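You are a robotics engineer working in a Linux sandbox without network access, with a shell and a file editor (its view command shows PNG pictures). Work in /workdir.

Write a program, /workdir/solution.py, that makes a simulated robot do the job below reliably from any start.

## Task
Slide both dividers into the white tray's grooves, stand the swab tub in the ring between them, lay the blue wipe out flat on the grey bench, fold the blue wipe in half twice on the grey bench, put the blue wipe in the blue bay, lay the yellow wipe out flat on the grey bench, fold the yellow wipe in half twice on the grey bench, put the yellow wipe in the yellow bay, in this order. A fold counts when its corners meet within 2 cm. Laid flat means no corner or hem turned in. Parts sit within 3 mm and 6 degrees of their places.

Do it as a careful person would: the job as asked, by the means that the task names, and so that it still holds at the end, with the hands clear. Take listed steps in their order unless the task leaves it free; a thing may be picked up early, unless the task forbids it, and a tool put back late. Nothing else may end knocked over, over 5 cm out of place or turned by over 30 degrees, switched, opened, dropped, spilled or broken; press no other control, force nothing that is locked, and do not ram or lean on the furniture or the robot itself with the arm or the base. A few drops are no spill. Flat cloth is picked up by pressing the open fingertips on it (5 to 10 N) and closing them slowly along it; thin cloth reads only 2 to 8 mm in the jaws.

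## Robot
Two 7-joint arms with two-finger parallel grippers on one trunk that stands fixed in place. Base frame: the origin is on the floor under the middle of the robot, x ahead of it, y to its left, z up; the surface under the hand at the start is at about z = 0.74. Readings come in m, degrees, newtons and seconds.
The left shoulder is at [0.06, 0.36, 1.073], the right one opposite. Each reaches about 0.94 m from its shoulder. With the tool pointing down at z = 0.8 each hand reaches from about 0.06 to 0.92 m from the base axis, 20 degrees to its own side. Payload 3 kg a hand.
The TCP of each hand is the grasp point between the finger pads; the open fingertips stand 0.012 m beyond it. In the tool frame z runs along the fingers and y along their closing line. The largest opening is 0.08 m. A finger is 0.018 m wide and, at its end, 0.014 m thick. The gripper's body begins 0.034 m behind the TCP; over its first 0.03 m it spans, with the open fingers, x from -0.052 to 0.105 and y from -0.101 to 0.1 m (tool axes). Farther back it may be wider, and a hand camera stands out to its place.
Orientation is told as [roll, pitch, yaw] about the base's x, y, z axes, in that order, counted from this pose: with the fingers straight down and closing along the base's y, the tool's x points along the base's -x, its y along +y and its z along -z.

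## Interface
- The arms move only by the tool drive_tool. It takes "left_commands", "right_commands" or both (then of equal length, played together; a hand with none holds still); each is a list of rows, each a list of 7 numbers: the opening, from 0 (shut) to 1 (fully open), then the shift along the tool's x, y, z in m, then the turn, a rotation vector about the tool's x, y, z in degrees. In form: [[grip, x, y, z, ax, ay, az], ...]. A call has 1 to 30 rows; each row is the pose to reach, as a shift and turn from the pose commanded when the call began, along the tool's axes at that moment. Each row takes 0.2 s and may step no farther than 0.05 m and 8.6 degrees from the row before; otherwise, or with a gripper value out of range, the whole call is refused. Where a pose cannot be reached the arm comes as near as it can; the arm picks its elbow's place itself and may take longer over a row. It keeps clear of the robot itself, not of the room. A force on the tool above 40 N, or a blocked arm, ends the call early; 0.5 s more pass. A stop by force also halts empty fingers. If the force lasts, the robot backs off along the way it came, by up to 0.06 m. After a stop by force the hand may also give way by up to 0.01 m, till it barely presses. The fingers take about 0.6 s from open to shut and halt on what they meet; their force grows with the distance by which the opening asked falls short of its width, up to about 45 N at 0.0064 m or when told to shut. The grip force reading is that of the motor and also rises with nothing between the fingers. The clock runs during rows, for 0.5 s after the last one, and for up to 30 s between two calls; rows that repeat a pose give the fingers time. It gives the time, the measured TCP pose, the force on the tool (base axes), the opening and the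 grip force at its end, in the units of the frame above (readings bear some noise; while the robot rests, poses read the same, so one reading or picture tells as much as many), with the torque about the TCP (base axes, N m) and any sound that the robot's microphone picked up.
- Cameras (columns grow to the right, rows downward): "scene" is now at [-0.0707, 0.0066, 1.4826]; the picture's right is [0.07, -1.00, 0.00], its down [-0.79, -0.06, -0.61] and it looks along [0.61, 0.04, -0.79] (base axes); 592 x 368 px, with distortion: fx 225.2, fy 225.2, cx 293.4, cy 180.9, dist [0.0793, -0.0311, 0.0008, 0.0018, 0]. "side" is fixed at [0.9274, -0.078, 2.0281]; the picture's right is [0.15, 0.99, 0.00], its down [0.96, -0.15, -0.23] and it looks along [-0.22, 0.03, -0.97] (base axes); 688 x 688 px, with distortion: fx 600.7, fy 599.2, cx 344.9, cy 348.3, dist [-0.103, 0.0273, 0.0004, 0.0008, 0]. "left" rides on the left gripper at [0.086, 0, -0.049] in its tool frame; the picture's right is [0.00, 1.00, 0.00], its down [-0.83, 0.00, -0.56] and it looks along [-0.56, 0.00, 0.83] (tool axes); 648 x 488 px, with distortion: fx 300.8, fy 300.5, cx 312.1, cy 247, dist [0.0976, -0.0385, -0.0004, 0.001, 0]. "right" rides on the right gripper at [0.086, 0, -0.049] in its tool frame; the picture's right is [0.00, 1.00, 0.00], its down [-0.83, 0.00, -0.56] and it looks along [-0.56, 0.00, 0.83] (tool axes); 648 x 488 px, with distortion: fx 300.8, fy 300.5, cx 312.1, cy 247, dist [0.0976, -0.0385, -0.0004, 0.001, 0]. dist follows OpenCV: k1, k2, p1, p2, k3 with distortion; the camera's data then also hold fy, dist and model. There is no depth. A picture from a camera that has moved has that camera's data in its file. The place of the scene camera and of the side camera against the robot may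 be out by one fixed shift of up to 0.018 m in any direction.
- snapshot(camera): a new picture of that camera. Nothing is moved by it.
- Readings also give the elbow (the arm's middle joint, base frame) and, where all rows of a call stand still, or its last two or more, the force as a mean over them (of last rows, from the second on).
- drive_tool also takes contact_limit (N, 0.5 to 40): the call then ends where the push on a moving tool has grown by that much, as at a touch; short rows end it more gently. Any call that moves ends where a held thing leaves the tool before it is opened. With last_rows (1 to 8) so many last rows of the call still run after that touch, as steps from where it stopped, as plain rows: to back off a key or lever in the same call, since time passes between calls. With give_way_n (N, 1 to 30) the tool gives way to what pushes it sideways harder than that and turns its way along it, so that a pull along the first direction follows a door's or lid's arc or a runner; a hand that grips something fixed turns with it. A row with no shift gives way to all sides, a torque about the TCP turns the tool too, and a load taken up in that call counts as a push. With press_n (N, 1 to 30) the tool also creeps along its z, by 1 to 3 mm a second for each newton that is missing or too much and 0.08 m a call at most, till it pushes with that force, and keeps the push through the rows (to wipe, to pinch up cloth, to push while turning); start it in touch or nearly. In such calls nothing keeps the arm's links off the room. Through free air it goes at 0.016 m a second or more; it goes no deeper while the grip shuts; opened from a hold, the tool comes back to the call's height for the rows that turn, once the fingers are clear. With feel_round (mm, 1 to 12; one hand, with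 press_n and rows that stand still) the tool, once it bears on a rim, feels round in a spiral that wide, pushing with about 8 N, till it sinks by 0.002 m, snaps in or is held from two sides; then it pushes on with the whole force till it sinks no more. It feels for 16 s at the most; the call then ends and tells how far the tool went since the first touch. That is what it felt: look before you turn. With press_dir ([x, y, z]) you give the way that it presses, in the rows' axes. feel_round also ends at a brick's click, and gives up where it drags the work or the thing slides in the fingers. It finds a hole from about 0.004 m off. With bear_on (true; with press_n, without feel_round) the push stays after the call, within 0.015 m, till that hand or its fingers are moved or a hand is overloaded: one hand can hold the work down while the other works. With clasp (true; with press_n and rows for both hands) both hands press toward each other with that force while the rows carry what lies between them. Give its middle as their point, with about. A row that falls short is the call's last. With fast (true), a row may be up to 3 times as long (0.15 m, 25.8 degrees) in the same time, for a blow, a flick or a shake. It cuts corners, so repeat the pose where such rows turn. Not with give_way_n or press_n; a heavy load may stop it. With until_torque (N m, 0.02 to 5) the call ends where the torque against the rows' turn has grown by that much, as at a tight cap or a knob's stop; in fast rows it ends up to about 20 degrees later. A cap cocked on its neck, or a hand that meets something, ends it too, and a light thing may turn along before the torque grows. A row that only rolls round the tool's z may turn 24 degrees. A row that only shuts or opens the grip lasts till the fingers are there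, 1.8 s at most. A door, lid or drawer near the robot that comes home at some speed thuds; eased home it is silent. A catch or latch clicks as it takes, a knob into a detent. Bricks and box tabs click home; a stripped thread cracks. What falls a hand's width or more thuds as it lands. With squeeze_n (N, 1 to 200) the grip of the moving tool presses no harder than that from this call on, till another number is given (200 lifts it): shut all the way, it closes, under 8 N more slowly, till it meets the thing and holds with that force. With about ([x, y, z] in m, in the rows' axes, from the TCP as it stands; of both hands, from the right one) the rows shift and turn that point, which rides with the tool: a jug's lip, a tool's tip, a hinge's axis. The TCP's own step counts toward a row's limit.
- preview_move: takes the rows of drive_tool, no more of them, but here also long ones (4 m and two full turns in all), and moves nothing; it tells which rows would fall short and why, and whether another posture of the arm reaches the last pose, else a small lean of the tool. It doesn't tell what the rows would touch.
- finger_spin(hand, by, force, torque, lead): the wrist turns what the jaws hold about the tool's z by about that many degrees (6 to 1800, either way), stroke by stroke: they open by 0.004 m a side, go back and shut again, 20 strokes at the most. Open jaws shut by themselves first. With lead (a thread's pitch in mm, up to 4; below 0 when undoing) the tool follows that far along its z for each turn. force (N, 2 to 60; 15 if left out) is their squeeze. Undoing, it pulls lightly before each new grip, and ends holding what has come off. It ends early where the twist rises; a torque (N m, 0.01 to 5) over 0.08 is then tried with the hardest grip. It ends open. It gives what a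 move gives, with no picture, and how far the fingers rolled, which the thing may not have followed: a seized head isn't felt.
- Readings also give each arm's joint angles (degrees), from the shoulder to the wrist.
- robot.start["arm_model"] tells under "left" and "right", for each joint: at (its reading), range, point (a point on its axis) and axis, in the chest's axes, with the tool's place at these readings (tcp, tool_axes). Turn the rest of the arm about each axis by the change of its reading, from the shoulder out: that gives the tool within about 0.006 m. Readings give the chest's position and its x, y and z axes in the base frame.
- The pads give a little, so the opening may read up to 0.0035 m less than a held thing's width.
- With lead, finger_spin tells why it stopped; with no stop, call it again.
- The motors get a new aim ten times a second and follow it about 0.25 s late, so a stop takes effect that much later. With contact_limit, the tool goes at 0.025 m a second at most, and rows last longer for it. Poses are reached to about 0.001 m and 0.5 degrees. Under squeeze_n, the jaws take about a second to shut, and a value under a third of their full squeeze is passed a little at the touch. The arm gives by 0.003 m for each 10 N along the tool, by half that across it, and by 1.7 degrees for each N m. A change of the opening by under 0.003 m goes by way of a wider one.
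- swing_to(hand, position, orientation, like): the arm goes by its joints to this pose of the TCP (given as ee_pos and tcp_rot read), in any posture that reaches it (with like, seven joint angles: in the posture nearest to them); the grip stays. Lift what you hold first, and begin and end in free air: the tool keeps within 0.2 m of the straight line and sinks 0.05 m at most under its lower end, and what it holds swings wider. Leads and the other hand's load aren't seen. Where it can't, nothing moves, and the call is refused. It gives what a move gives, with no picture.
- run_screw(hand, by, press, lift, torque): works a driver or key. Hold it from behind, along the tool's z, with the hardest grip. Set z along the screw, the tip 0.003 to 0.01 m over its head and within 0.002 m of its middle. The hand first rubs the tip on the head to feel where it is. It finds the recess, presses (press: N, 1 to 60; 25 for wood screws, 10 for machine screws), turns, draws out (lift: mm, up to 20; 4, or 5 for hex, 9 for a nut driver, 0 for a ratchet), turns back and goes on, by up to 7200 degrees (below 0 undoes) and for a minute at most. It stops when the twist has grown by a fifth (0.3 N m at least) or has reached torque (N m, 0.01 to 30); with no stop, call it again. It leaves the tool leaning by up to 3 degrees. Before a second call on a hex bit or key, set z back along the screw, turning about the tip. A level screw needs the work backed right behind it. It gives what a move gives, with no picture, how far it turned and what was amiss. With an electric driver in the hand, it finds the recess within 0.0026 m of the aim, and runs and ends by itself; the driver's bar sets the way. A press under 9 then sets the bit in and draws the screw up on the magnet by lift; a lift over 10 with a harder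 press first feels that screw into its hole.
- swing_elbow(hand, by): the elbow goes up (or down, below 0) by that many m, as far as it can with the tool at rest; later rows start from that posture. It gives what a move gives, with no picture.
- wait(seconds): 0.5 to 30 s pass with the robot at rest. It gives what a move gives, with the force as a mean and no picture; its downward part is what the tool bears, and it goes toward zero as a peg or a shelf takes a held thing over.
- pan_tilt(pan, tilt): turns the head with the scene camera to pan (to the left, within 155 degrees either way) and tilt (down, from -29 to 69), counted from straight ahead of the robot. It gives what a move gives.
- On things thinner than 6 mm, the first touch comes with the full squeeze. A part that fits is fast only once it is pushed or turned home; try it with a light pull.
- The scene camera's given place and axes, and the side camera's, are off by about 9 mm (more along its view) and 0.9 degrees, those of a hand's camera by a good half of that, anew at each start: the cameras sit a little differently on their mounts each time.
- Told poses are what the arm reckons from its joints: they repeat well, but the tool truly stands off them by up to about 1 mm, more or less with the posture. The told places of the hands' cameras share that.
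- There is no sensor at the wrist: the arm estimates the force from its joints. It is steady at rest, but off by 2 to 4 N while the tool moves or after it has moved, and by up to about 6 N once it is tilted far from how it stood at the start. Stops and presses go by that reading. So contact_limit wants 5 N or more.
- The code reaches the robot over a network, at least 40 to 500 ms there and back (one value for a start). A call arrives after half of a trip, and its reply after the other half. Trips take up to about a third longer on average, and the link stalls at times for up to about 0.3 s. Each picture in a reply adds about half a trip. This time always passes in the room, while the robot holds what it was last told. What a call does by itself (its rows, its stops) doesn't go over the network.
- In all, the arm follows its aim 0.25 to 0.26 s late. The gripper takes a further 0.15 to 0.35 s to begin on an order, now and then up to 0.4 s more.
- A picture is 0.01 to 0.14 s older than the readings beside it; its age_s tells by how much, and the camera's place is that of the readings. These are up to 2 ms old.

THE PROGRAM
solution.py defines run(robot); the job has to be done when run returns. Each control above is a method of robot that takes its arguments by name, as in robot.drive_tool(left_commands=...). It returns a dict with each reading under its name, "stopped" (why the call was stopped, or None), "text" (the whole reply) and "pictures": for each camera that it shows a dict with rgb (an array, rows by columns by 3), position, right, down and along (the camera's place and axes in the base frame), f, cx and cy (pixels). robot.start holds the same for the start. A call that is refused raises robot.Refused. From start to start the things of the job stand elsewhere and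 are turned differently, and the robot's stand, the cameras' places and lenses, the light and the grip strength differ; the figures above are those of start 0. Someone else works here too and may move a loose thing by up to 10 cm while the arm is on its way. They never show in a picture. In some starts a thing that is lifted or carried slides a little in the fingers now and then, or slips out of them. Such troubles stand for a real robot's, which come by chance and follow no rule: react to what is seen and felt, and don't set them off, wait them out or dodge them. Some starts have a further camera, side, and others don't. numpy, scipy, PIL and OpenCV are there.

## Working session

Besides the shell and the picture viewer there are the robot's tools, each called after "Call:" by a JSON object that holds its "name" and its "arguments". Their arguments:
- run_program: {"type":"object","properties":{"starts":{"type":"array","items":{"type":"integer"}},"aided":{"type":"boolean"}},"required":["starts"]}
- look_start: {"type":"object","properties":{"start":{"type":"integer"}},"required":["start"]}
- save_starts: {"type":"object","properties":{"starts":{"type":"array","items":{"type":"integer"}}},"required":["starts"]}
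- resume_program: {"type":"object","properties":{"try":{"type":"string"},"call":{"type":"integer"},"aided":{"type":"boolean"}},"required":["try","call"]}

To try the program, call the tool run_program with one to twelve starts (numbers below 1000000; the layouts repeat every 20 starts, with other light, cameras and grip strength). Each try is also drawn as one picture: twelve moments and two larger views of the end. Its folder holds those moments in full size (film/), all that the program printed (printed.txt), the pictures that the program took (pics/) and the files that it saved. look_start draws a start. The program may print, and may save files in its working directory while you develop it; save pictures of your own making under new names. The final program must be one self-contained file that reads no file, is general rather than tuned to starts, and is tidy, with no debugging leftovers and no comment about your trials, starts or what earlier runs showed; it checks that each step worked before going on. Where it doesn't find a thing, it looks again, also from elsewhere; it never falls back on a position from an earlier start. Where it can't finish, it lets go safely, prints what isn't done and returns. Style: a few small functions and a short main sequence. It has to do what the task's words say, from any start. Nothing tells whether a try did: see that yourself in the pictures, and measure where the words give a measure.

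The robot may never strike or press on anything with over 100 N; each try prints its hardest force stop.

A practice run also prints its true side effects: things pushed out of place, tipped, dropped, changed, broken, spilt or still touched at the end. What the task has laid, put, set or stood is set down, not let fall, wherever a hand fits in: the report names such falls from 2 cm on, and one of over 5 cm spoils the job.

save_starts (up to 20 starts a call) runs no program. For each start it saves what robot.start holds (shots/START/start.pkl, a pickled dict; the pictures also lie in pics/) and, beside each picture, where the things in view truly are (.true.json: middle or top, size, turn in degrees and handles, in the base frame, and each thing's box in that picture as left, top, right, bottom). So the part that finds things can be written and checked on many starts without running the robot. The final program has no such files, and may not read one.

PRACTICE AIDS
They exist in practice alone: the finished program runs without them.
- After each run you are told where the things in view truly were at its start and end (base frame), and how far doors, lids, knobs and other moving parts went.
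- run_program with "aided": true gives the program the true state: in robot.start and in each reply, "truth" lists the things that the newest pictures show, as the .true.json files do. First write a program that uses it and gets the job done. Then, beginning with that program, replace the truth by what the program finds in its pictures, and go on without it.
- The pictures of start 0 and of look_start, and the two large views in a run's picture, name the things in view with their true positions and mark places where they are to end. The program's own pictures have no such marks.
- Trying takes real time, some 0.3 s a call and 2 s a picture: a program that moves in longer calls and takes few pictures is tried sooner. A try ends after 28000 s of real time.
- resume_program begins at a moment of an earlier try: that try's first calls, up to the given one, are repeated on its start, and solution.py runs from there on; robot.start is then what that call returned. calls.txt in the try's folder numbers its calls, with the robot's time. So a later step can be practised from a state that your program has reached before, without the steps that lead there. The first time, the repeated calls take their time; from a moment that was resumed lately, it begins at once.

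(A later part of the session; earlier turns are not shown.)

View /workdir/v/side0.png

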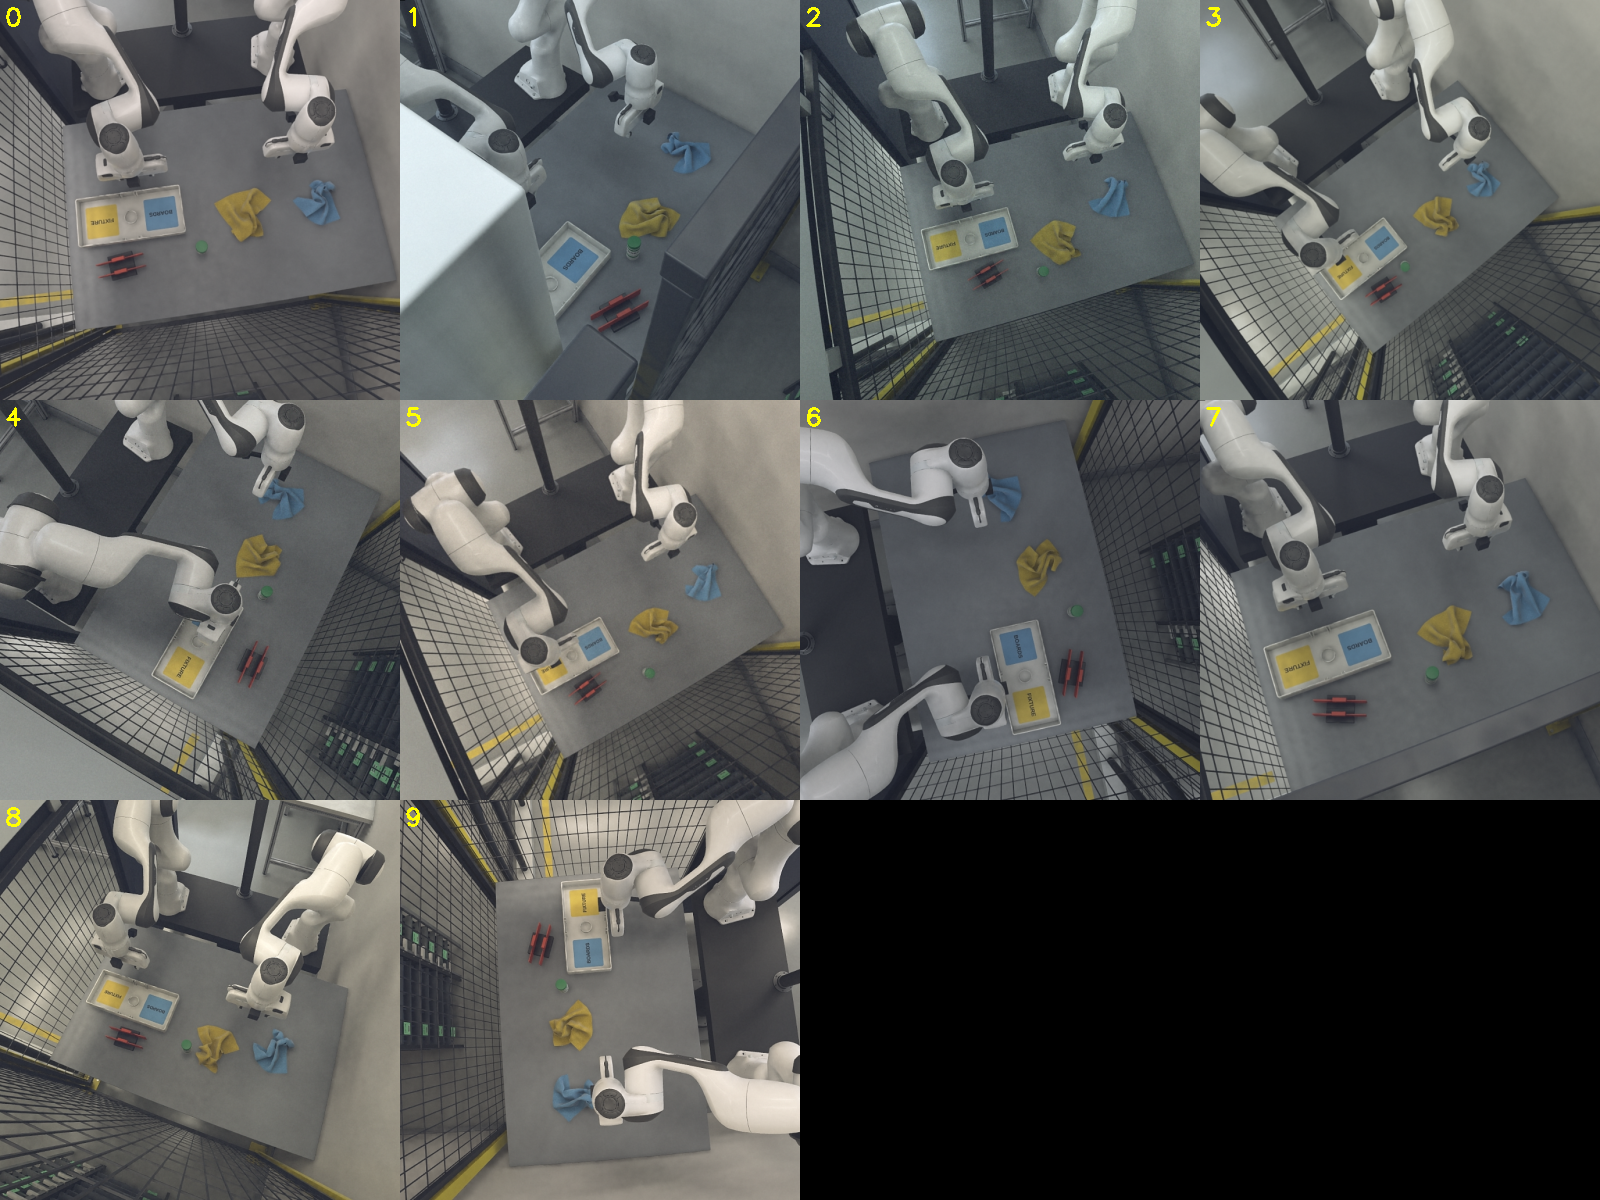

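View /workdir/v/side1.png

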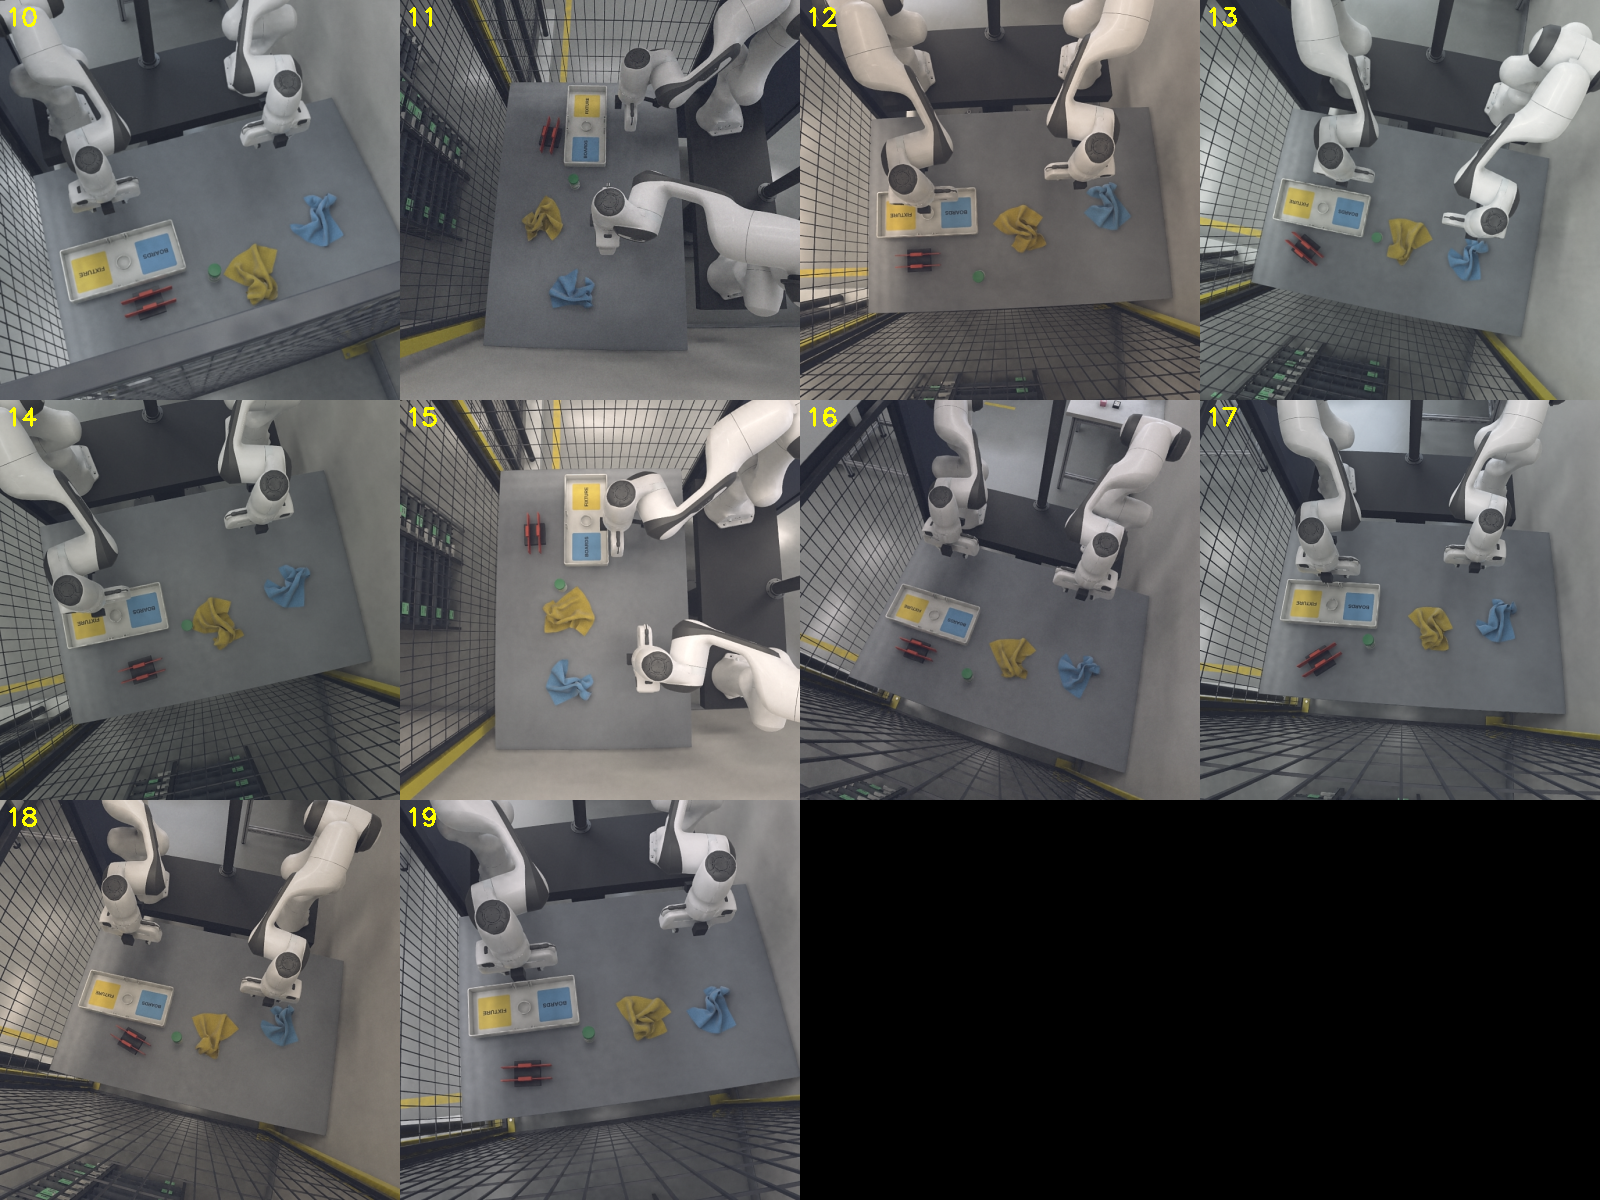

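```bash
cd /workdir; python3 -c "
import json,pickle,numpy as np
for s in range(20):
    d=pickle.load(open(f'shots/{s}/start.pkl','rb'))
    T={}
    for c in ('side',):
        t=json.load(open(f'shots/{s}/pics/000_{c}.true.json'))['things']
    print('==',s,d['left_ee_pos'],d['right_ee_pos'],d['chest position'],d['head pan, tilt'],{c:(p['rgb'].shape[:2],p['f'],np.round(p['position'],2).tolist()) for c,p in d['pictures'].items()})
    for x in sorted(t,key=lambda x:x['name']):
        print('   ',x['name'],x.get('centre',x.get('top')),x.get('size',''),x.get('yaw',''),x.get('lies_open',''),x.get('own_corners',''),x.get('top_z',''))
"
```

```text
== 0 [0.5614, 0.2642, 0.9982] [0.5676, -0.2263, 1.0108] [-0.0, 0.0001, 1.073] [4.0, 52.3] {'scene': ((368, 592), 225.2, [-0.07, 0.01, 1.48]), 'right': ((488, 648), 300.8, [0.48, -0.23, 1.06]), 'left': ((488, 648), 300.8, [0.48, 0.27, 1.05]), 'side': ((688, 688), 600.7, [0.93, -0.08, 2.03])}
    black slotted rest [0.814, -0.349, 0.75] [0.09, 0.088, 0.02] -83.0   
    blue bay [0.64, -0.187, 0.744] [0.17, 0.158] 180.0   
    blue wipe [0.674, 0.419, 0.758]   0.32 [[0.61, 0.477, 0.741], [0.615, 0.39, 0.741], [0.664, 0.314, 0.741], [0.759, 0.481, 0.745]] 0.801
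    grey bench [0.62, 0.052, 0.74] [1.18, 0.79] -90.0   
    red divider [0.792, -0.352, 0.774] [0.17, 0.012, 0.057] -83.0   
    red divider [0.836, -0.346, 0.774] [0.17, 0.012, 0.057] -83.0   
    swab tub [0.794, -0.056, 0.785] [0.042, 0.042, 0.09] -125.0   
    white tray [0.64, -0.298, 0.762] [0.18, 0.39, 0.045] 180.0   
    yellow bay [0.64, -0.409, 0.744] [0.17, 0.158] 180.0   
    yellow wipe [0.702, 0.123, 0.755]   0.43 [[0.743, 0.062, 0.741], [0.78, 0.173, 0.764], [0.65, 0.233, 0.741], [0.632, 0.016, 0.745]] 0.786
== 1 [0.5837, 0.2151, 0.989] [0.5083, -0.2379, 0.9968] [0.0, 0.0001, 1.073] [1.1, 52.0] {'scene': ((368, 592), 229.2, [-0.07, 0.0, 1.48]), 'right': ((488, 648), 300.8, [0.42, -0.24, 1.04]), 'left': ((488, 648), 300.8, [0.5, 0.22, 1.04]), 'side': ((688, 688), 829.1, [1.14, -0.67, 2.13])}
    black slotted rest [0.863, -0.239, 0.75] [0.09, 0.088, 0.02] -113.0   
    blue bay [0.64, -0.187, 0.744] [0.17, 0.158] 180.0   
    blue wipe [0.677, 0.401, 0.758]   0.33 [[0.597, 0.415, 0.741], [0.633, 0.354, 0.741], [0.696, 0.306, 0.741], [0.733, 0.494, 0.746]] 0.798
    grey bench [0.62, 0.052, 0.74] [1.18, 0.79] -90.0   
    red divider [0.843, -0.231, 0.774] [0.17, 0.012, 0.057] -113.0   
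    red divider [0.883, -0.248, 0.774] [0.17, 0.012, 0.057] -113.0   
    swab tub [0.779, -0.055, 0.785] [0.042, 0.042, 0.09] -73.0   
    white tray [0.64, -0.298, 0.762] [0.18, 0.39, 0.045] 180.0   
    yellow bay [0.64, -0.409, 0.744] [0.17, 0.158] 180.0   
    yellow wipe [0.753, 0.086, 0.755]   0.39 [[0.783, 0.037, 0.743], [0.818, 0.166, 0.741], [0.717, 0.175, 0.741], [0.715, -0.03, 0.746]] 0.792
== 2 [0.4935, 0.2104, 1.0358] [0.5464, -0.2621, 1.0364] [0.0, -0.0, 1.073] [5.7, 52.0] {'scene': ((368, 592), 267.2, [-0.07, 0.01, 1.48]), 'right': ((488, 648), 300.8, [0.46, -0.26, 1.08]), 'left': ((488, 648), 300.8, [0.41, 0.21, 1.08]), 'side': ((688, 688), 503.7, [0.83, -0.21, 2.03])}
    black slotted rest [0.809, -0.259, 0.75] [0.09, 0.088, 0.02] -75.0   
    blue bay [0.64, -0.187, 0.744] [0.17, 0.158] 180.0   
    blue wipe [0.616, 0.391, 0.757]   0.37 [[0.575, 0.424, 0.741], [0.547, 0.365, 0.759], [0.615, 0.264, 0.741], [0.724, 0.431, 0.746]] 0.792
    grey bench [0.62, 0.052, 0.74] [1.18, 0.79] -90.0   
    red divider [0.787, -0.265, 0.774] [0.17, 0.012, 0.057] -75.0   
    red divider [0.83, -0.254, 0.774] [0.17, 0.012, 0.057] -75.0   
    swab tub [0.857, -0.039, 0.785] [0.042, 0.042, 0.09] -138.0   
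    white tray [0.64, -0.298, 0.762] [0.18, 0.39, 0.045] 180.0   
    yellow bay [0.64, -0.409, 0.744] [0.17, 0.158] 180.0   
    yellow wipe [0.771, 0.077, 0.754]   0.46 [[0.806, 0.043, 0.742], [0.837, 0.151, 0.751], [0.709, 0.172, 0.741], [0.714, -0.045, 0.744]] 0.786
== 3 [0.5667, 0.2768, 1.0218] [0.5619, -0.3125, 1.0511] [-0.0001, 0.0, 1.0729] [4.9, 53.0] {'scene': ((368, 592), 287.2, [-0.07, 0.01, 1.48]), 'right': ((488, 648), 300.8, [0.48, -0.31, 1.1]), 'left': ((488, 648), 300.8, [0.48, 0.28, 1.07]), 'side': ((688, 688), 472.5, [0.65, -0.1, 2.07])}
    black slotted rest [0.817, -0.314, 0.75] [0.09, 0.088, 0.02] -95.0   
    blue bay [0.64, -0.187, 0.744] [0.17, 0.158] 180.0   
    blue wipe [0.693, 0.393, 0.76]   0.32 [[0.632, 0.452, 0.741], [0.615, 0.366, 0.741], [0.679, 0.309, 0.741], [0.775, 0.453, 0.745]] 0.803
    grey bench [0.62, 0.052, 0.74] [1.18, 0.79] -90.0   
    red divider [0.795, -0.312, 0.774] [0.17, 0.012, 0.057] -95.0   
    red divider [0.838, -0.316, 0.774] [0.17, 0.012, 0.057] -95.0   
    swab tub [0.788, -0.166, 0.785] [0.042, 0.042, 0.09] 70.0   
    white tray [0.64, -0.298, 0.762] [0.18, 0.39, 0.045] 180.0   
    yellow bay [0.64, -0.409, 0.744] [0.17, 0.158] 180.0   
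    yellow wipe [0.723, 0.1, 0.756]   0.42 [[0.755, 0.064, 0.741], [0.803, 0.145, 0.779], [0.685, 0.211, 0.741], [0.63, 0.01, 0.743]] 0.793
== 4 [0.5899, 0.2548, 1.057] [0.6654, -0.2073, 0.9978] [-0.0001, -0.0002, 1.0729] [2.9, 50.9] {'scene': ((368, 592), 262.3, [-0.07, 0.0, 1.48]), 'right': ((488, 648), 300.8, [0.58, -0.21, 1.04]), 'left': ((488, 648), 300.8, [0.5, 0.26, 1.11]), 'side': ((688, 688), 564.2, [0.67, -0.35, 2.0])}
    black slotted rest [0.861, -0.272, 0.75] [0.09, 0.088, 0.02] -86.0   
    blue bay [0.64, -0.187, 0.744] [0.17, 0.158] 180.0   
    blue wipe [0.641, 0.398, 0.76]   0.36 [[0.567, 0.417, 0.742], [0.586, 0.33, 0.741], [0.659, 0.294, 0.741], [0.713, 0.483, 0.745]] 0.805
    grey bench [0.62, 0.052, 0.74] [1.18, 0.79] -90.0   
    red divider [0.839, -0.273, 0.774] [0.17, 0.012, 0.057] -86.0   
    red divider [0.883, -0.27, 0.774] [0.17, 0.012, 0.057] -86.0   
    swab tub [0.773, -0.015, 0.785] [0.042, 0.042, 0.09] -66.0   
    white tray [0.64, -0.298, 0.762] [0.18, 0.39, 0.045] 180.0   
    yellow bay [0.64, -0.409, 0.744] [0.17, 0.158] 180.0   
    yellow wipe [0.701, 0.117, 0.753]   0.42 [[0.721, 0.088, 0.747], [0.755, 0.193, 0.742], [0.653, 0.213, 0.741], [0.648, -0.001, 0.743]] 0.788
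== 5 [0.4728, 0.2177, 1.0291] [0.6121, -0.3247, 1.052] [-0.0001, 0.0, 1.073] [3.0, 51.9] {'scene': ((368, 592), 225.2, [-0.07, 0.0, 1.48]), 'right': ((488, 648), 300.8, [0.53, -0.32, 1.1]), 'left': ((488, 648), 300.8, [0.39, 0.22, 1.08]), 'side': ((688, 688), 488.1, [0.71, -0.19, 2.05])}
    black slotted rest [0.799, -0.303, 0.75] [0.09, 0.088, 0.02] -83.0   
    blue bay [0.64, -0.187, 0.744] [0.17, 0.158] 180.0   
    blue wipe [0.634, 0.424, 0.758]   0.35 [[0.59, 0.472, 0.741], [0.557, 0.397, 0.741], [0.609, 0.329, 0.741], [0.739, 0.453, 0.745]] 0.801
    grey bench [0.62, 0.052, 0.74] [1.18, 0.79] -90.0   
    red divider [0.778, -0.306, 0.774] [0.17, 0.012, 0.057] -83.0   
    red divider [0.821, -0.3, 0.774] [0.17, 0.012, 0.057] -83.0   
    swab tub [0.869, -0.039, 0.785] [0.042, 0.042, 0.09] -48.0   
    white tray [0.64, -0.298, 0.762] [0.18, 0.39, 0.045] 180.0   
    yellow bay [0.64, -0.409, 0.744] [0.17, 0.158] 180.0   
    yellow wipe [0.716, 0.099, 0.755]   0.4 [[0.749, 0.073, 0.745], [0.762, 0.186, 0.769], [0.677, 0.194, 0.741], [0.667, -0.021, 0.743]] 0.792
== 6 [0.6048, 0.2848, 1.0611] [0.5245, -0.2712, 0.9862] [0.0001, 0.0, 1.0729] [4.1, 51.5] {'scene': ((368, 592), 294.9, [-0.07, 0.01, 1.48]), 'right': ((488, 648), 300.8, [0.44, -0.27, 1.03]), 'left': ((488, 648), 300.8, [0.52, 0.28, 1.11]), 'side': ((688, 688), 607.8, [0.6, -0.1, 2.07])}
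    black slotted rest [0.813, -0.325, 0.75] [0.09, 0.088, 0.02] -111.0   
    blue bay [0.64, -0.187, 0.744] [0.17, 0.158] 180.0   
    blue wipe [0.686, 0.41, 0.756]   0.35 [[0.636, 0.464, 0.741], [0.609, 0.399, 0.741], [0.679, 0.289, 0.742], [0.781, 0.454, 0.745]] 0.796
    grey bench [0.62, 0.052, 0.74] [1.18, 0.79] -90.0   
    red divider [0.793, -0.316, 0.774] [0.17, 0.012, 0.057] -111.0   
    red divider [0.834, -0.333, 0.774] [0.17, 0.012, 0.057] -111.0   
    swab tub [0.868, -0.104, 0.785] [0.042, 0.042, 0.09] -23.0   
    white tray [0.64, -0.298, 0.762] [0.18, 0.39, 0.045] 180.0   
    yellow bay [0.64, -0.409, 0.744] [0.17, 0.158] 180.0   
    yellow wipe [0.79, 0.093, 0.756]   0.37 [[0.83, 0.067, 0.741], [0.836, 0.187, 0.741], [0.764, 0.175, 0.745], [0.741, -0.019, 0.745]] 0.788
== 7 [0.5467, 0.231, 1.0385] [0.5663, -0.2708, 1.0583] [-0.0, 0.0001, 1.0731] [3.9, 52.8] {'scene': ((368, 592), 223.1, [-0.07, 0.01, 1.48]), 'right': ((488, 648), 300.8, [0.48, -0.27, 1.11]), 'left': ((488, 648), 300.8, [0.46, 0.23, 1.09]), 'side': ((688, 688), 829.1, [1.11, -0.23, 2.32])}
    black slotted rest [0.826, -0.316, 0.75] [0.09, 0.088, 0.02] -111.0   
    blue bay [0.64, -0.187, 0.744] [0.17, 0.158] 180.0   
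    blue wipe [0.664, 0.406, 0.757]   0.37 [[0.613, 0.418, 0.741], [0.618, 0.336, 0.745], [0.721, 0.307, 0.744], [0.718, 0.497, 0.746]] 0.797
    grey bench [0.62, 0.052, 0.74] [1.18, 0.79] -90.0   
    red divider [0.805, -0.308, 0.774] [0.17, 0.012, 0.057] -111.0   
    red divider [0.846, -0.324, 0.774] [0.17, 0.012, 0.057] -111.0   
    swab tub [0.833, -0.005, 0.785] [0.042, 0.042, 0.09] -55.0   
    white tray [0.64, -0.298, 0.762] [0.18, 0.39, 0.045] 180.0   
    yellow bay [0.64, -0.409, 0.744] [0.17, 0.158] 180.0   
    yellow wipe [0.735, 0.11, 0.755]   0.4 [[0.754, 0.07, 0.741], [0.819, 0.146, 0.769], [0.664, 0.217, 0.741], [0.672, 0.008, 0.744]] 0.79
== 8 [0.6288, 0.2162, 1.0805] [0.5968, -0.2842, 1.0482] [-0.0, -0.0001, 1.073] [2.4, 51.1] {'scene': ((368, 592), 260.6, [-0.07, 0.0, 1.48]), 'right': ((488, 648), 300.8, [0.51, -0.28, 1.1]), 'left': ((488, 648), 300.8, [0.55, 0.22, 1.12]), 'side': ((688, 688), 502.7, [1.02, 0.16, 2.0])}
    black slotted rest [0.813, -0.252, 0.75] [0.09, 0.088, 0.02] -87.0   
    blue bay [0.64, -0.187, 0.744] [0.17, 0.158] 180.0   
    blue wipe [0.636, 0.381, 0.758]   0.35 [[0.57, 0.433, 0.741], [0.545, 0.347, 0.741], [0.638, 0.279, 0.741], [0.719, 0.454, 0.745]] 0.803
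    grey bench [0.62, 0.052, 0.74] [1.18, 0.79] -90.0   
    red divider [0.791, -0.253, 0.774] [0.17, 0.012, 0.057] -87.0   
    red divider [0.835, -0.251, 0.774] [0.17, 0.012, 0.057] -87.0   
    swab tub [0.765, 0.014, 0.785] [0.042, 0.042, 0.09] -134.0   
    white tray [0.64, -0.298, 0.762] [0.18, 0.39, 0.045] 180.0   
    yellow bay [0.64, -0.409, 0.744] [0.17, 0.158] 180.0   
    yellow wipe [0.729, 0.118, 0.755]   0.41 [[0.767, 0.065, 0.741], [0.823, 0.165, 0.753], [0.689, 0.229, 0.741], [0.659, 0.021, 0.742]] 0.791
== 9 [0.6068, 0.3269, 1.0164] [0.5383, -0.2362, 1.0452] [-0.0002, 0.0001, 1.073] [4.7, 52.4] {'scene': ((368, 592), 287.3, [-0.07, 0.01, 1.48]), 'right': ((488, 648), 300.8, [0.45, -0.24, 1.09]), 'left': ((488, 648), 300.8, [0.52, 0.33, 1.07]), 'side': ((688, 688), 570.2, [0.61, 0.2, 2.07])}
    black slotted rest [0.833, -0.235, 0.75] [0.09, 0.088, 0.02] -108.0   
    blue bay [0.64, -0.187, 0.744] [0.17, 0.158] 180.0   
    blue wipe [0.724, 0.392, 0.759]   0.33 [[0.656, 0.408, 0.741], [0.681, 0.325, 0.741], [0.761, 0.298, 0.741], [0.769, 0.486, 0.745]] 0.804
    grey bench [0.62, 0.052, 0.74] [1.18, 0.79] -90.0   
    red divider [0.812, -0.229, 0.774] [0.17, 0.012, 0.057] -108.0   
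    red divider [0.854, -0.242, 0.774] [0.17, 0.012, 0.057] -108.0   
    swab tub [0.752, -0.049, 0.785] [0.042, 0.042, 0.09] 128.0   
    white tray [0.64, -0.298, 0.762] [0.18, 0.39, 0.045] 180.0   
    yellow bay [0.64, -0.409, 0.744] [0.17, 0.158] 180.0   
    yellow wipe [0.74, 0.113, 0.754]   0.38 [[0.76, 0.07, 0.744], [0.802, 0.183, 0.76], [0.705, 0.212, 0.741], [0.695, 0.004, 0.747]] 0.793
== 10 [0.5048, 0.2366, 1.064] [0.5317, -0.281, 0.9958] [0.0001, 0.0001, 1.073] [4.2, 52.7] {'scene': ((368, 592), 296.3, [-0.07, 0.01, 1.48]), 'right': ((488, 648), 300.8, [0.45, -0.28, 1.04]), 'left': ((488, 648), 300.8, [0.42, 0.24, 1.11]), 'side': ((688, 688), 829.1, [1.15, -0.18, 2.31])}
    black slotted rest [0.798, -0.25, 0.75] [0.09, 0.088, 0.02] -88.0   
    blue bay [0.64, -0.187, 0.744] [0.17, 0.158] 180.0   
    blue wipe [0.681, 0.397, 0.758]   0.33 [[0.608, 0.453, 0.741], [0.593, 0.371, 0.741], [0.675, 0.287, 0.741], [0.768, 0.452, 0.746]] 0.797
    grey bench [0.62, 0.052, 0.74] [1.18, 0.79] -90.0   
    red divider [0.776, -0.251, 0.774] [0.17, 0.012, 0.057] -88.0   
    red divider [0.82, -0.25, 0.774] [0.17, 0.012, 0.057] -88.0   
    swab tub [0.774, -0.023, 0.785] [0.042, 0.042, 0.09] 123.0   
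    white tray [0.64, -0.298, 0.762] [0.18, 0.39, 0.045] 180.0   
    yellow bay [0.64, -0.409, 0.744] [0.17, 0.158] 180.0   
    yellow wipe [0.824, 0.113, 0.756]   0.39 [[0.857, 0.059, 0.743], [0.905, 0.146, 0.777], [0.749, 0.212, 0.741], [0.776, 0.01, 0.745]] 0.791
== 11 [0.5453, 0.2087, 1.0472] [0.4723, -0.2045, 1.032] [0.0002, 0.0001, 1.0729] [4.8, 52.6] {'scene': ((368, 592), 236.3, [-0.07, 0.01, 1.48]), 'right': ((488, 648), 300.8, [0.39, -0.21, 1.08]), 'left': ((488, 648), 300.8, [0.46, 0.21, 1.1]), 'side': ((688, 688), 533.2, [0.57, 0.4, 2.02])}
    black slotted rest [0.799, -0.243, 0.75] [0.09, 0.088, 0.02] -99.0   
    blue bay [0.64, -0.187, 0.744] [0.17, 0.158] 180.0   
    blue wipe [0.658, 0.434, 0.758]   0.31 [[0.607, 0.449, 0.741], [0.624, 0.37, 0.752], [0.66, 0.337, 0.741], [0.749, 0.493, 0.748]] 0.795
    grey bench [0.62, 0.052, 0.74] [1.18, 0.79] -90.0   
    red divider [0.777, -0.239, 0.774] [0.17, 0.012, 0.057] -99.0   
    red divider [0.82, -0.246, 0.774] [0.17, 0.012, 0.057] -99.0   
    swab tub [0.68, -0.018, 0.785] [0.042, 0.042, 0.09] -155.0   
    white tray [0.64, -0.298, 0.762] [0.18, 0.39, 0.045] 180.0   
    yellow bay [0.64, -0.409, 0.744] [0.17, 0.158] 180.0   
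    yellow wipe [0.818, 0.146, 0.757]   0.34 [[0.858, 0.11, 0.741], [0.862, 0.23, 0.762], [0.766, 0.225, 0.743], [0.803, 0.032, 0.747]] 0.8
== 12 [0.5826, 0.2271, 1.0307] [0.6319, -0.238, 1.0116] [0.0, -0.0001, 1.0731] [6.5, 53.2] {'scene': ((368, 592), 239.5, [-0.07, 0.01, 1.48]), 'right': ((488, 648), 300.8, [0.55, -0.24, 1.06]), 'left': ((488, 648), 300.8, [0.5, 0.23, 1.08]), 'side': ((688, 688), 575.6, [0.84, -0.01, 2.06])}
    black slotted rest [0.822, -0.335, 0.75] [0.09, 0.088, 0.02] -89.0   
    blue bay [0.64, -0.187, 0.744] [0.17, 0.158] 180.0   
    blue wipe [0.629, 0.415, 0.758]   0.36 [[0.563, 0.418, 0.741], [0.585, 0.337, 0.741], [0.665, 0.319, 0.741], [0.689, 0.509, 0.746]] 0.798
    grey bench [0.62, 0.052, 0.74] [1.18, 0.79] -90.0   
    red divider [0.8, -0.335, 0.774] [0.17, 0.012, 0.057] -89.0   
    red divider [0.844, -0.335, 0.774] [0.17, 0.012, 0.057] -89.0   
    swab tub [0.89, -0.102, 0.785] [0.042, 0.042, 0.09] 155.0   
    white tray [0.64, -0.298, 0.762] [0.18, 0.39, 0.045] 180.0   
    yellow bay [0.64, -0.409, 0.744] [0.17, 0.158] 180.0   
    yellow wipe [0.722, 0.075, 0.755]   0.39 [[0.782, 0.024, 0.744], [0.783, 0.16, 0.756], [0.674, 0.155, 0.741], [0.692, -0.044, 0.745]] 0.789
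== 13 [0.6056, 0.2264, 1.017] [0.5152, -0.2241, 0.9946] [-0.0001, -0.0001, 1.0731] [0.3, 50.7] {'scene': ((368, 592), 277.3, [-0.07, 0.0, 1.49]), 'right': ((488, 648), 300.8, [0.43, -0.22, 1.04]), 'left': ((488, 648), 300.8, [0.52, 0.23, 1.07]), 'side': ((688, 688), 534.3, [0.69, 0.0, 2.09])}
    black slotted rest [0.825, -0.383, 0.75] [0.09, 0.088, 0.02] -117.0   
    blue bay [0.64, -0.237, 0.744] [0.17, 0.158] 180.0   
    blue wipe [0.717, 0.312, 0.758]   0.34 [[0.645, 0.371, 0.744], [0.645, 0.277, 0.741], [0.7, 0.226, 0.743], [0.807, 0.375, 0.746]] 0.794
    grey bench [0.62, 0.002, 0.74] [1.18, 0.79] -90.0   
    red divider [0.806, -0.373, 0.774] [0.17, 0.012, 0.057] -117.0   
    red divider [0.845, -0.394, 0.774] [0.17, 0.012, 0.057] -117.0   
    swab tub [0.716, -0.089, 0.785] [0.042, 0.042, 0.09] -150.0   
    white tray [0.64, -0.348, 0.762] [0.18, 0.39, 0.045] 180.0   
    yellow bay [0.64, -0.459, 0.744] [0.17, 0.158] 180.0   
    yellow wipe [0.721, 0.026, 0.756]   0.4 [[0.733, -0.03, 0.741], [0.812, 0.035, 0.773], [0.68, 0.143, 0.741], [0.634, -0.059, 0.742]] 0.785
== 14 [0.4628, 0.2471, 1.0186] [0.6107, -0.272, 1.0161] [0.0002, 0.0001, 1.073] [4.8, 52.7] {'scene': ((368, 592), 228.5, [-0.07, 0.01, 1.48]), 'right': ((488, 648), 300.8, [0.53, -0.27, 1.06]), 'left': ((488, 648), 300.8, [0.38, 0.25, 1.07]), 'side': ((688, 688), 592.5, [0.76, -0.01, 2.07])}
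    black slotted rest [0.864, -0.236, 0.75] [0.09, 0.088, 0.02] -85.0   
    blue bay [0.64, -0.187, 0.744] [0.17, 0.158] 180.0   
    blue wipe [0.656, 0.395, 0.759]   0.33 [[0.615, 0.438, 0.741], [0.584, 0.361, 0.741], [0.618, 0.308, 0.742], [0.752, 0.426, 0.746]] 0.796
    grey bench [0.62, 0.052, 0.74] [1.18, 0.79] -90.0   
    red divider [0.842, -0.238, 0.774] [0.17, 0.012, 0.057] -85.0   
    red divider [0.886, -0.234, 0.774] [0.17, 0.012, 0.057] -85.0   
    swab tub [0.733, -0.033, 0.785] [0.042, 0.042, 0.09] 53.0   
    white tray [0.64, -0.298, 0.762] [0.18, 0.39, 0.045] 180.0   
    yellow bay [0.64, -0.409, 0.744] [0.17, 0.158] 180.0   
    yellow wipe [0.76, 0.086, 0.755]   0.38 [[0.804, 0.049, 0.741], [0.815, 0.171, 0.746], [0.676, 0.15, 0.741], [0.748, -0.017, 0.755]] 0.786
== 15 [0.4563, 0.256, 1.0283] [0.5328, -0.1596, 1.036] [-0.0002, -0.0001, 1.0733] [3.5, 50.5] {'scene': ((368, 592), 231.2, [-0.07, 0.01, 1.49]), 'right': ((488, 648), 300.8, [0.45, -0.16, 1.08]), 'left': ((488, 648), 300.8, [0.37, 0.26, 1.08]), 'side': ((688, 688), 552.6, [0.6, 0.17, 2.07])}
    black slotted rest [0.858, -0.242, 0.75] [0.09, 0.088, 0.02] -87.0   
    blue bay [0.64, -0.187, 0.744] [0.17, 0.158] 180.0   
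    blue wipe [0.704, 0.385, 0.758]   0.34 [[0.626, 0.411, 0.741], [0.629, 0.341, 0.741], [0.719, 0.281, 0.748], [0.771, 0.466, 0.745]] 0.803
    grey bench [0.62, 0.052, 0.74] [1.18, 0.79] -90.0   
    red divider [0.836, -0.243, 0.774] [0.17, 0.012, 0.057] -87.0   
    red divider [0.88, -0.24, 0.774] [0.17, 0.012, 0.057] -87.0   
    swab tub [0.742, -0.016, 0.785] [0.042, 0.042, 0.09] -27.0   
    white tray [0.64, -0.298, 0.762] [0.18, 0.39, 0.045] 180.0   
    yellow bay [0.64, -0.409, 0.744] [0.17, 0.158] 180.0   
    yellow wipe [0.727, 0.099, 0.754]   0.47 [[0.78, 0.037, 0.744], [0.81, 0.172, 0.762], [0.651, 0.188, 0.741], [0.68, -0.018, 0.749]] 0.787
== 16 [0.515, 0.2658, 1.0849] [0.4888, -0.2144, 1.0776] [0.0, 0.0001, 1.073] [6.8, 53.2] {'scene': ((368, 592), 251.4, [-0.07, 0.01, 1.48]), 'right': ((488, 648), 300.8, [0.4, -0.21, 1.13]), 'left': ((488, 648), 300.8, [0.43, 0.27, 1.13]), 'side': ((688, 688), 505.1, [1.05, 0.15, 1.99])}
    blue bay [0.64, -0.187, 0.744] [0.17, 0.158] 180.0   
    blue wipe [0.686, 0.396, 0.759]   0.33 [[0.643, 0.464, 0.741], [0.614, 0.391, 0.741], [0.625, 0.317, 0.741], [0.797, 0.415, 0.744]] 0.798
    grey bench [0.62, 0.052, 0.74] [1.18, 0.79] -90.0   
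    red divider [0.796, -0.301, 0.774] [0.17, 0.012, 0.057] -90.0   
    red divider [0.84, -0.301, 0.774] [0.17, 0.012, 0.057] -90.0   
    swab tub [0.855, -0.048, 0.785] [0.042, 0.042, 0.09] -7.0   
    white tray [0.64, -0.298, 0.762] [0.18, 0.39, 0.045] 180.0   
    yellow bay [0.64, -0.409, 0.744] [0.17, 0.158] 180.0   
    yellow wipe [0.732, 0.106, 0.754]   0.4 [[0.76, 0.086, 0.741], [0.786, 0.18, 0.743], [0.654, 0.189, 0.741], [0.687, -0.017, 0.743]] 0.79
== 17 [0.5355, 0.2281, 0.9809] [0.6117, -0.2471, 1.0056] [-0.0002, -0.0, 1.073] [3.0, 50.8] {'scene': ((368, 592), 266.5, [-0.07, 0.01, 1.49]), 'right': ((488, 648), 300.8, [0.53, -0.25, 1.05]), 'left': ((488, 648), 300.8, [0.45, 0.23, 1.03]), 'side': ((688, 688), 551.0, [1.04, 0.03, 2.0])}
    black slotted rest [0.873, -0.312, 0.75] [0.09, 0.088, 0.02] -53.0   
    blue bay [0.64, -0.187, 0.744] [0.17, 0.158] 180.0   
    blue wipe [0.652, 0.39, 0.758]   0.33 [[0.584, 0.457, 0.741], [0.569, 0.367, 0.741], [0.661, 0.302, 0.743], [0.733, 0.456, 0.745]] 0.8
    grey bench [0.62, 0.052, 0.74] [1.18, 0.79] -90.0   
    red divider [0.856, -0.325, 0.774] [0.17, 0.012, 0.057] -53.0   
    red divider [0.891, -0.299, 0.774] [0.17, 0.012, 0.057] -53.0   
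    swab tub [0.793, -0.125, 0.785] [0.042, 0.042, 0.09] 86.0   
    white tray [0.64, -0.298, 0.762] [0.18, 0.39, 0.045] 180.0   
    yellow bay [0.64, -0.409, 0.744] [0.17, 0.158] 180.0   
    yellow wipe [0.72, 0.12, 0.757]   0.37 [[0.754, 0.069, 0.743], [0.795, 0.185, 0.758], [0.707, 0.203, 0.741], [0.666, 0.018, 0.744]] 0.79
== 18 [0.5842, 0.266, 1.003] [0.5028, -0.2318, 1.0855] [-0.0003, 0.0001, 1.073] [5.5, 52.2] {'scene': ((368, 592), 239.8, [-0.07, 0.01, 1.48]), 'right': ((488, 648), 300.8, [0.42, -0.23, 1.13]), 'left': ((488, 648), 300.8, [0.5, 0.26, 1.05]), 'side': ((688, 688), 516.5, [0.97, 0.1, 2.02])}
    blue bay [0.64, -0.187, 0.744] [0.17, 0.158] 180.0   
    blue wipe [0.593, 0.392, 0.759]   0.32 [[0.52, 0.401, 0.741], [0.545, 0.333, 0.741], [0.597, 0.306, 0.741], [0.656, 0.477, 0.746]] 0.8
    grey bench [0.62, 0.052, 0.74] [1.18, 0.79] -90.0   
    red divider [0.795, -0.219, 0.774] [0.17, 0.012, 0.057] -106.0   
    red divider [0.838, -0.232, 0.774] [0.17, 0.012, 0.057] -106.0   
    swab tub [0.768, -0.033, 0.785] [0.042, 0.042, 0.09] 166.0   
    white tray [0.64, -0.298, 0.762] [0.18, 0.39, 0.045] 180.0   
    yellow bay [0.64, -0.409, 0.744] [0.17, 0.158] 180.0   
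    yellow wipe [0.724, 0.104, 0.756]   0.41 [[0.761, 0.054, 0.742], [0.811, 0.145, 0.77], [0.66, 0.213, 0.741], [0.656, 0.001, 0.744]] 0.795
== 19 [0.5577, 0.2604, 1.0648] [0.635, -0.2291, 1.0903] [0.0001, -0.0, 1.073] [4.3, 50.7] {'scene': ((368, 592), 282.5, [-0.07, 0.01, 1.49]), 'right': ((488, 648), 300.8, [0.55, -0.23, 1.14]), 'left': ((488, 648), 300.8, [0.47, 0.26, 1.11]), 'side': ((688, 688), 613.2, [1.03, -0.07, 1.99])}
    black slotted rest [0.878, -0.303, 0.75] [0.09, 0.088, 0.02] -94.0   
    blue bay [0.64, -0.187, 0.744] [0.17, 0.158] 180.0   
    blue wipe [0.726, 0.387, 0.759]   0.32 [[0.653, 0.433, 0.741], [0.658, 0.363, 0.742], [0.727, 0.284, 0.741], [0.804, 0.454, 0.745]] 0.806
    grey bench [0.62, 0.052, 0.74] [1.18, 0.79] -90.0   
    red divider [0.856, -0.302, 0.774] [0.17, 0.012, 0.057] -94.0   
    red divider [0.9, -0.304, 0.774] [0.17, 0.012, 0.057] -94.0   
    swab tub [0.778, -0.076, 0.785] [0.042, 0.042, 0.09] 59.0   
    white tray [0.64, -0.298, 0.762] [0.18, 0.39, 0.045] 180.0   
    yellow bay [0.64, -0.409, 0.744] [0.17, 0.158] 180.0   
    yellow wipe [0.739, 0.124, 0.756]   0.37 [[0.76, 0.081, 0.742], [0.793, 0.202, 0.741], [0.725, 0.229, 0.741], [0.666, 0.033, 0.743]] 0.793
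```

View /workdir/v/scene0.png

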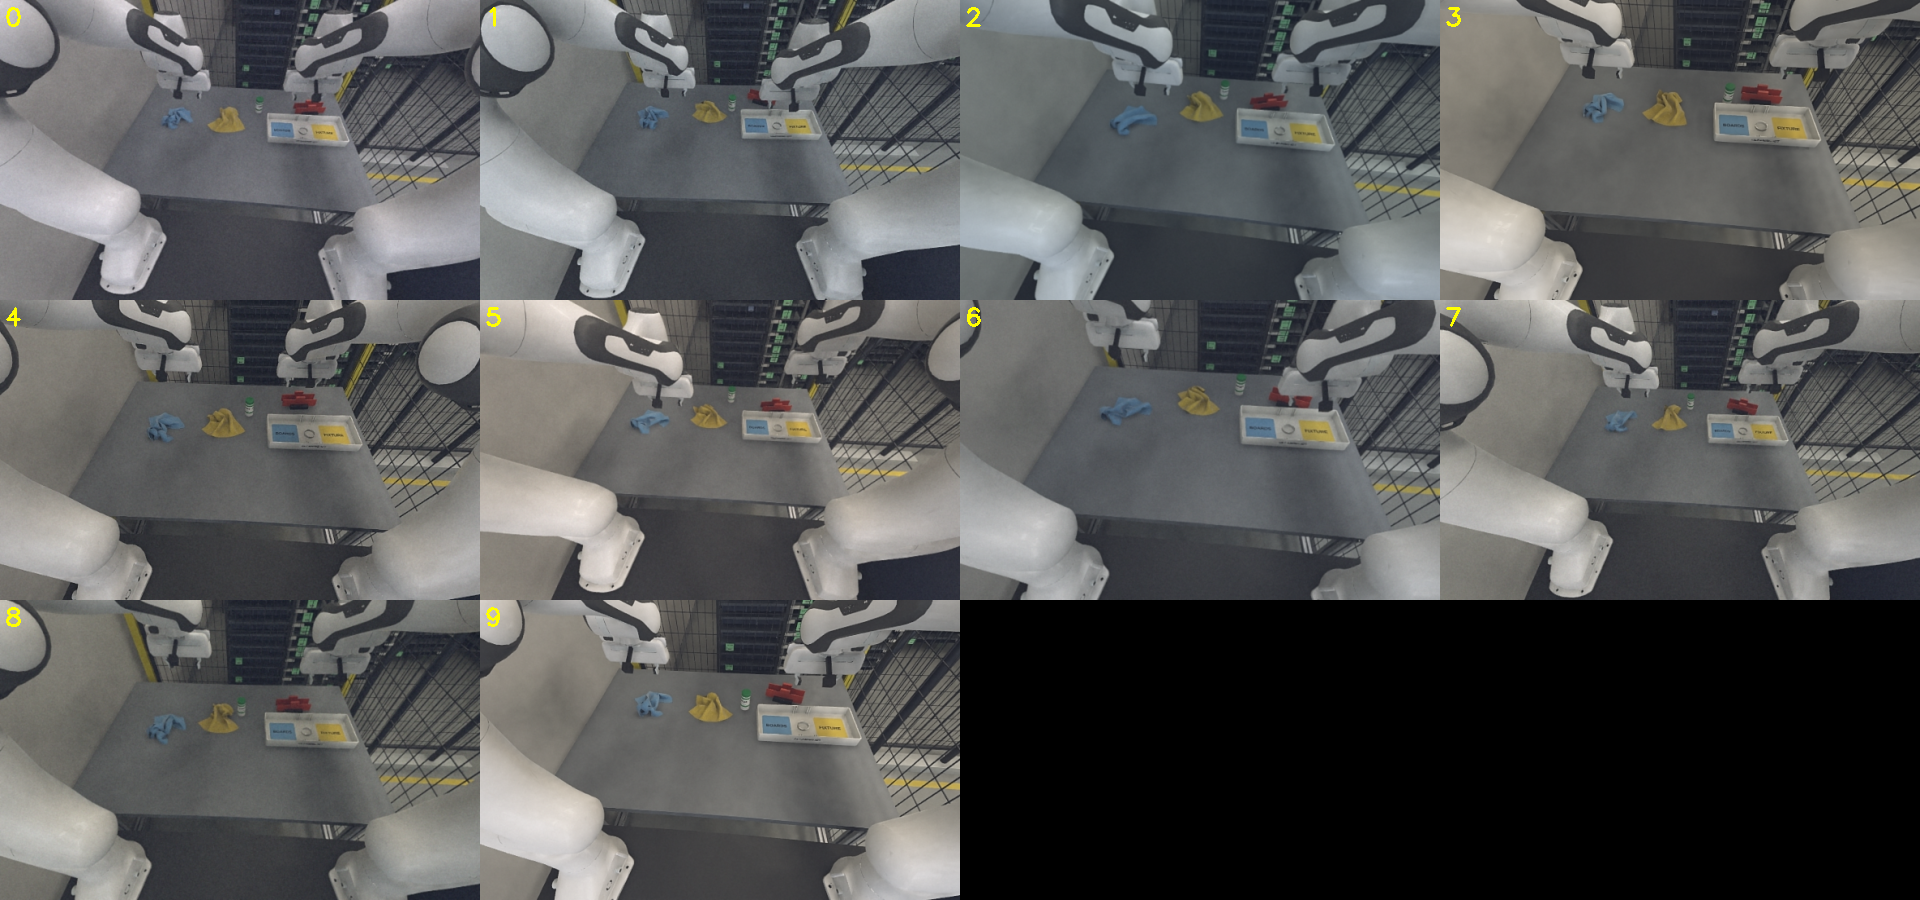

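```bash
cd /workdir; python3 -c "
import cv2,numpy as np
im=cv2.imread('shots/4/pics/000_right.png')
cv2.imwrite('v/a.png',cv2.resize(im,None,fx=2,fy=2,interpolation=cv2.INTER_CUBIC))
"
```

```text
(no output)
```

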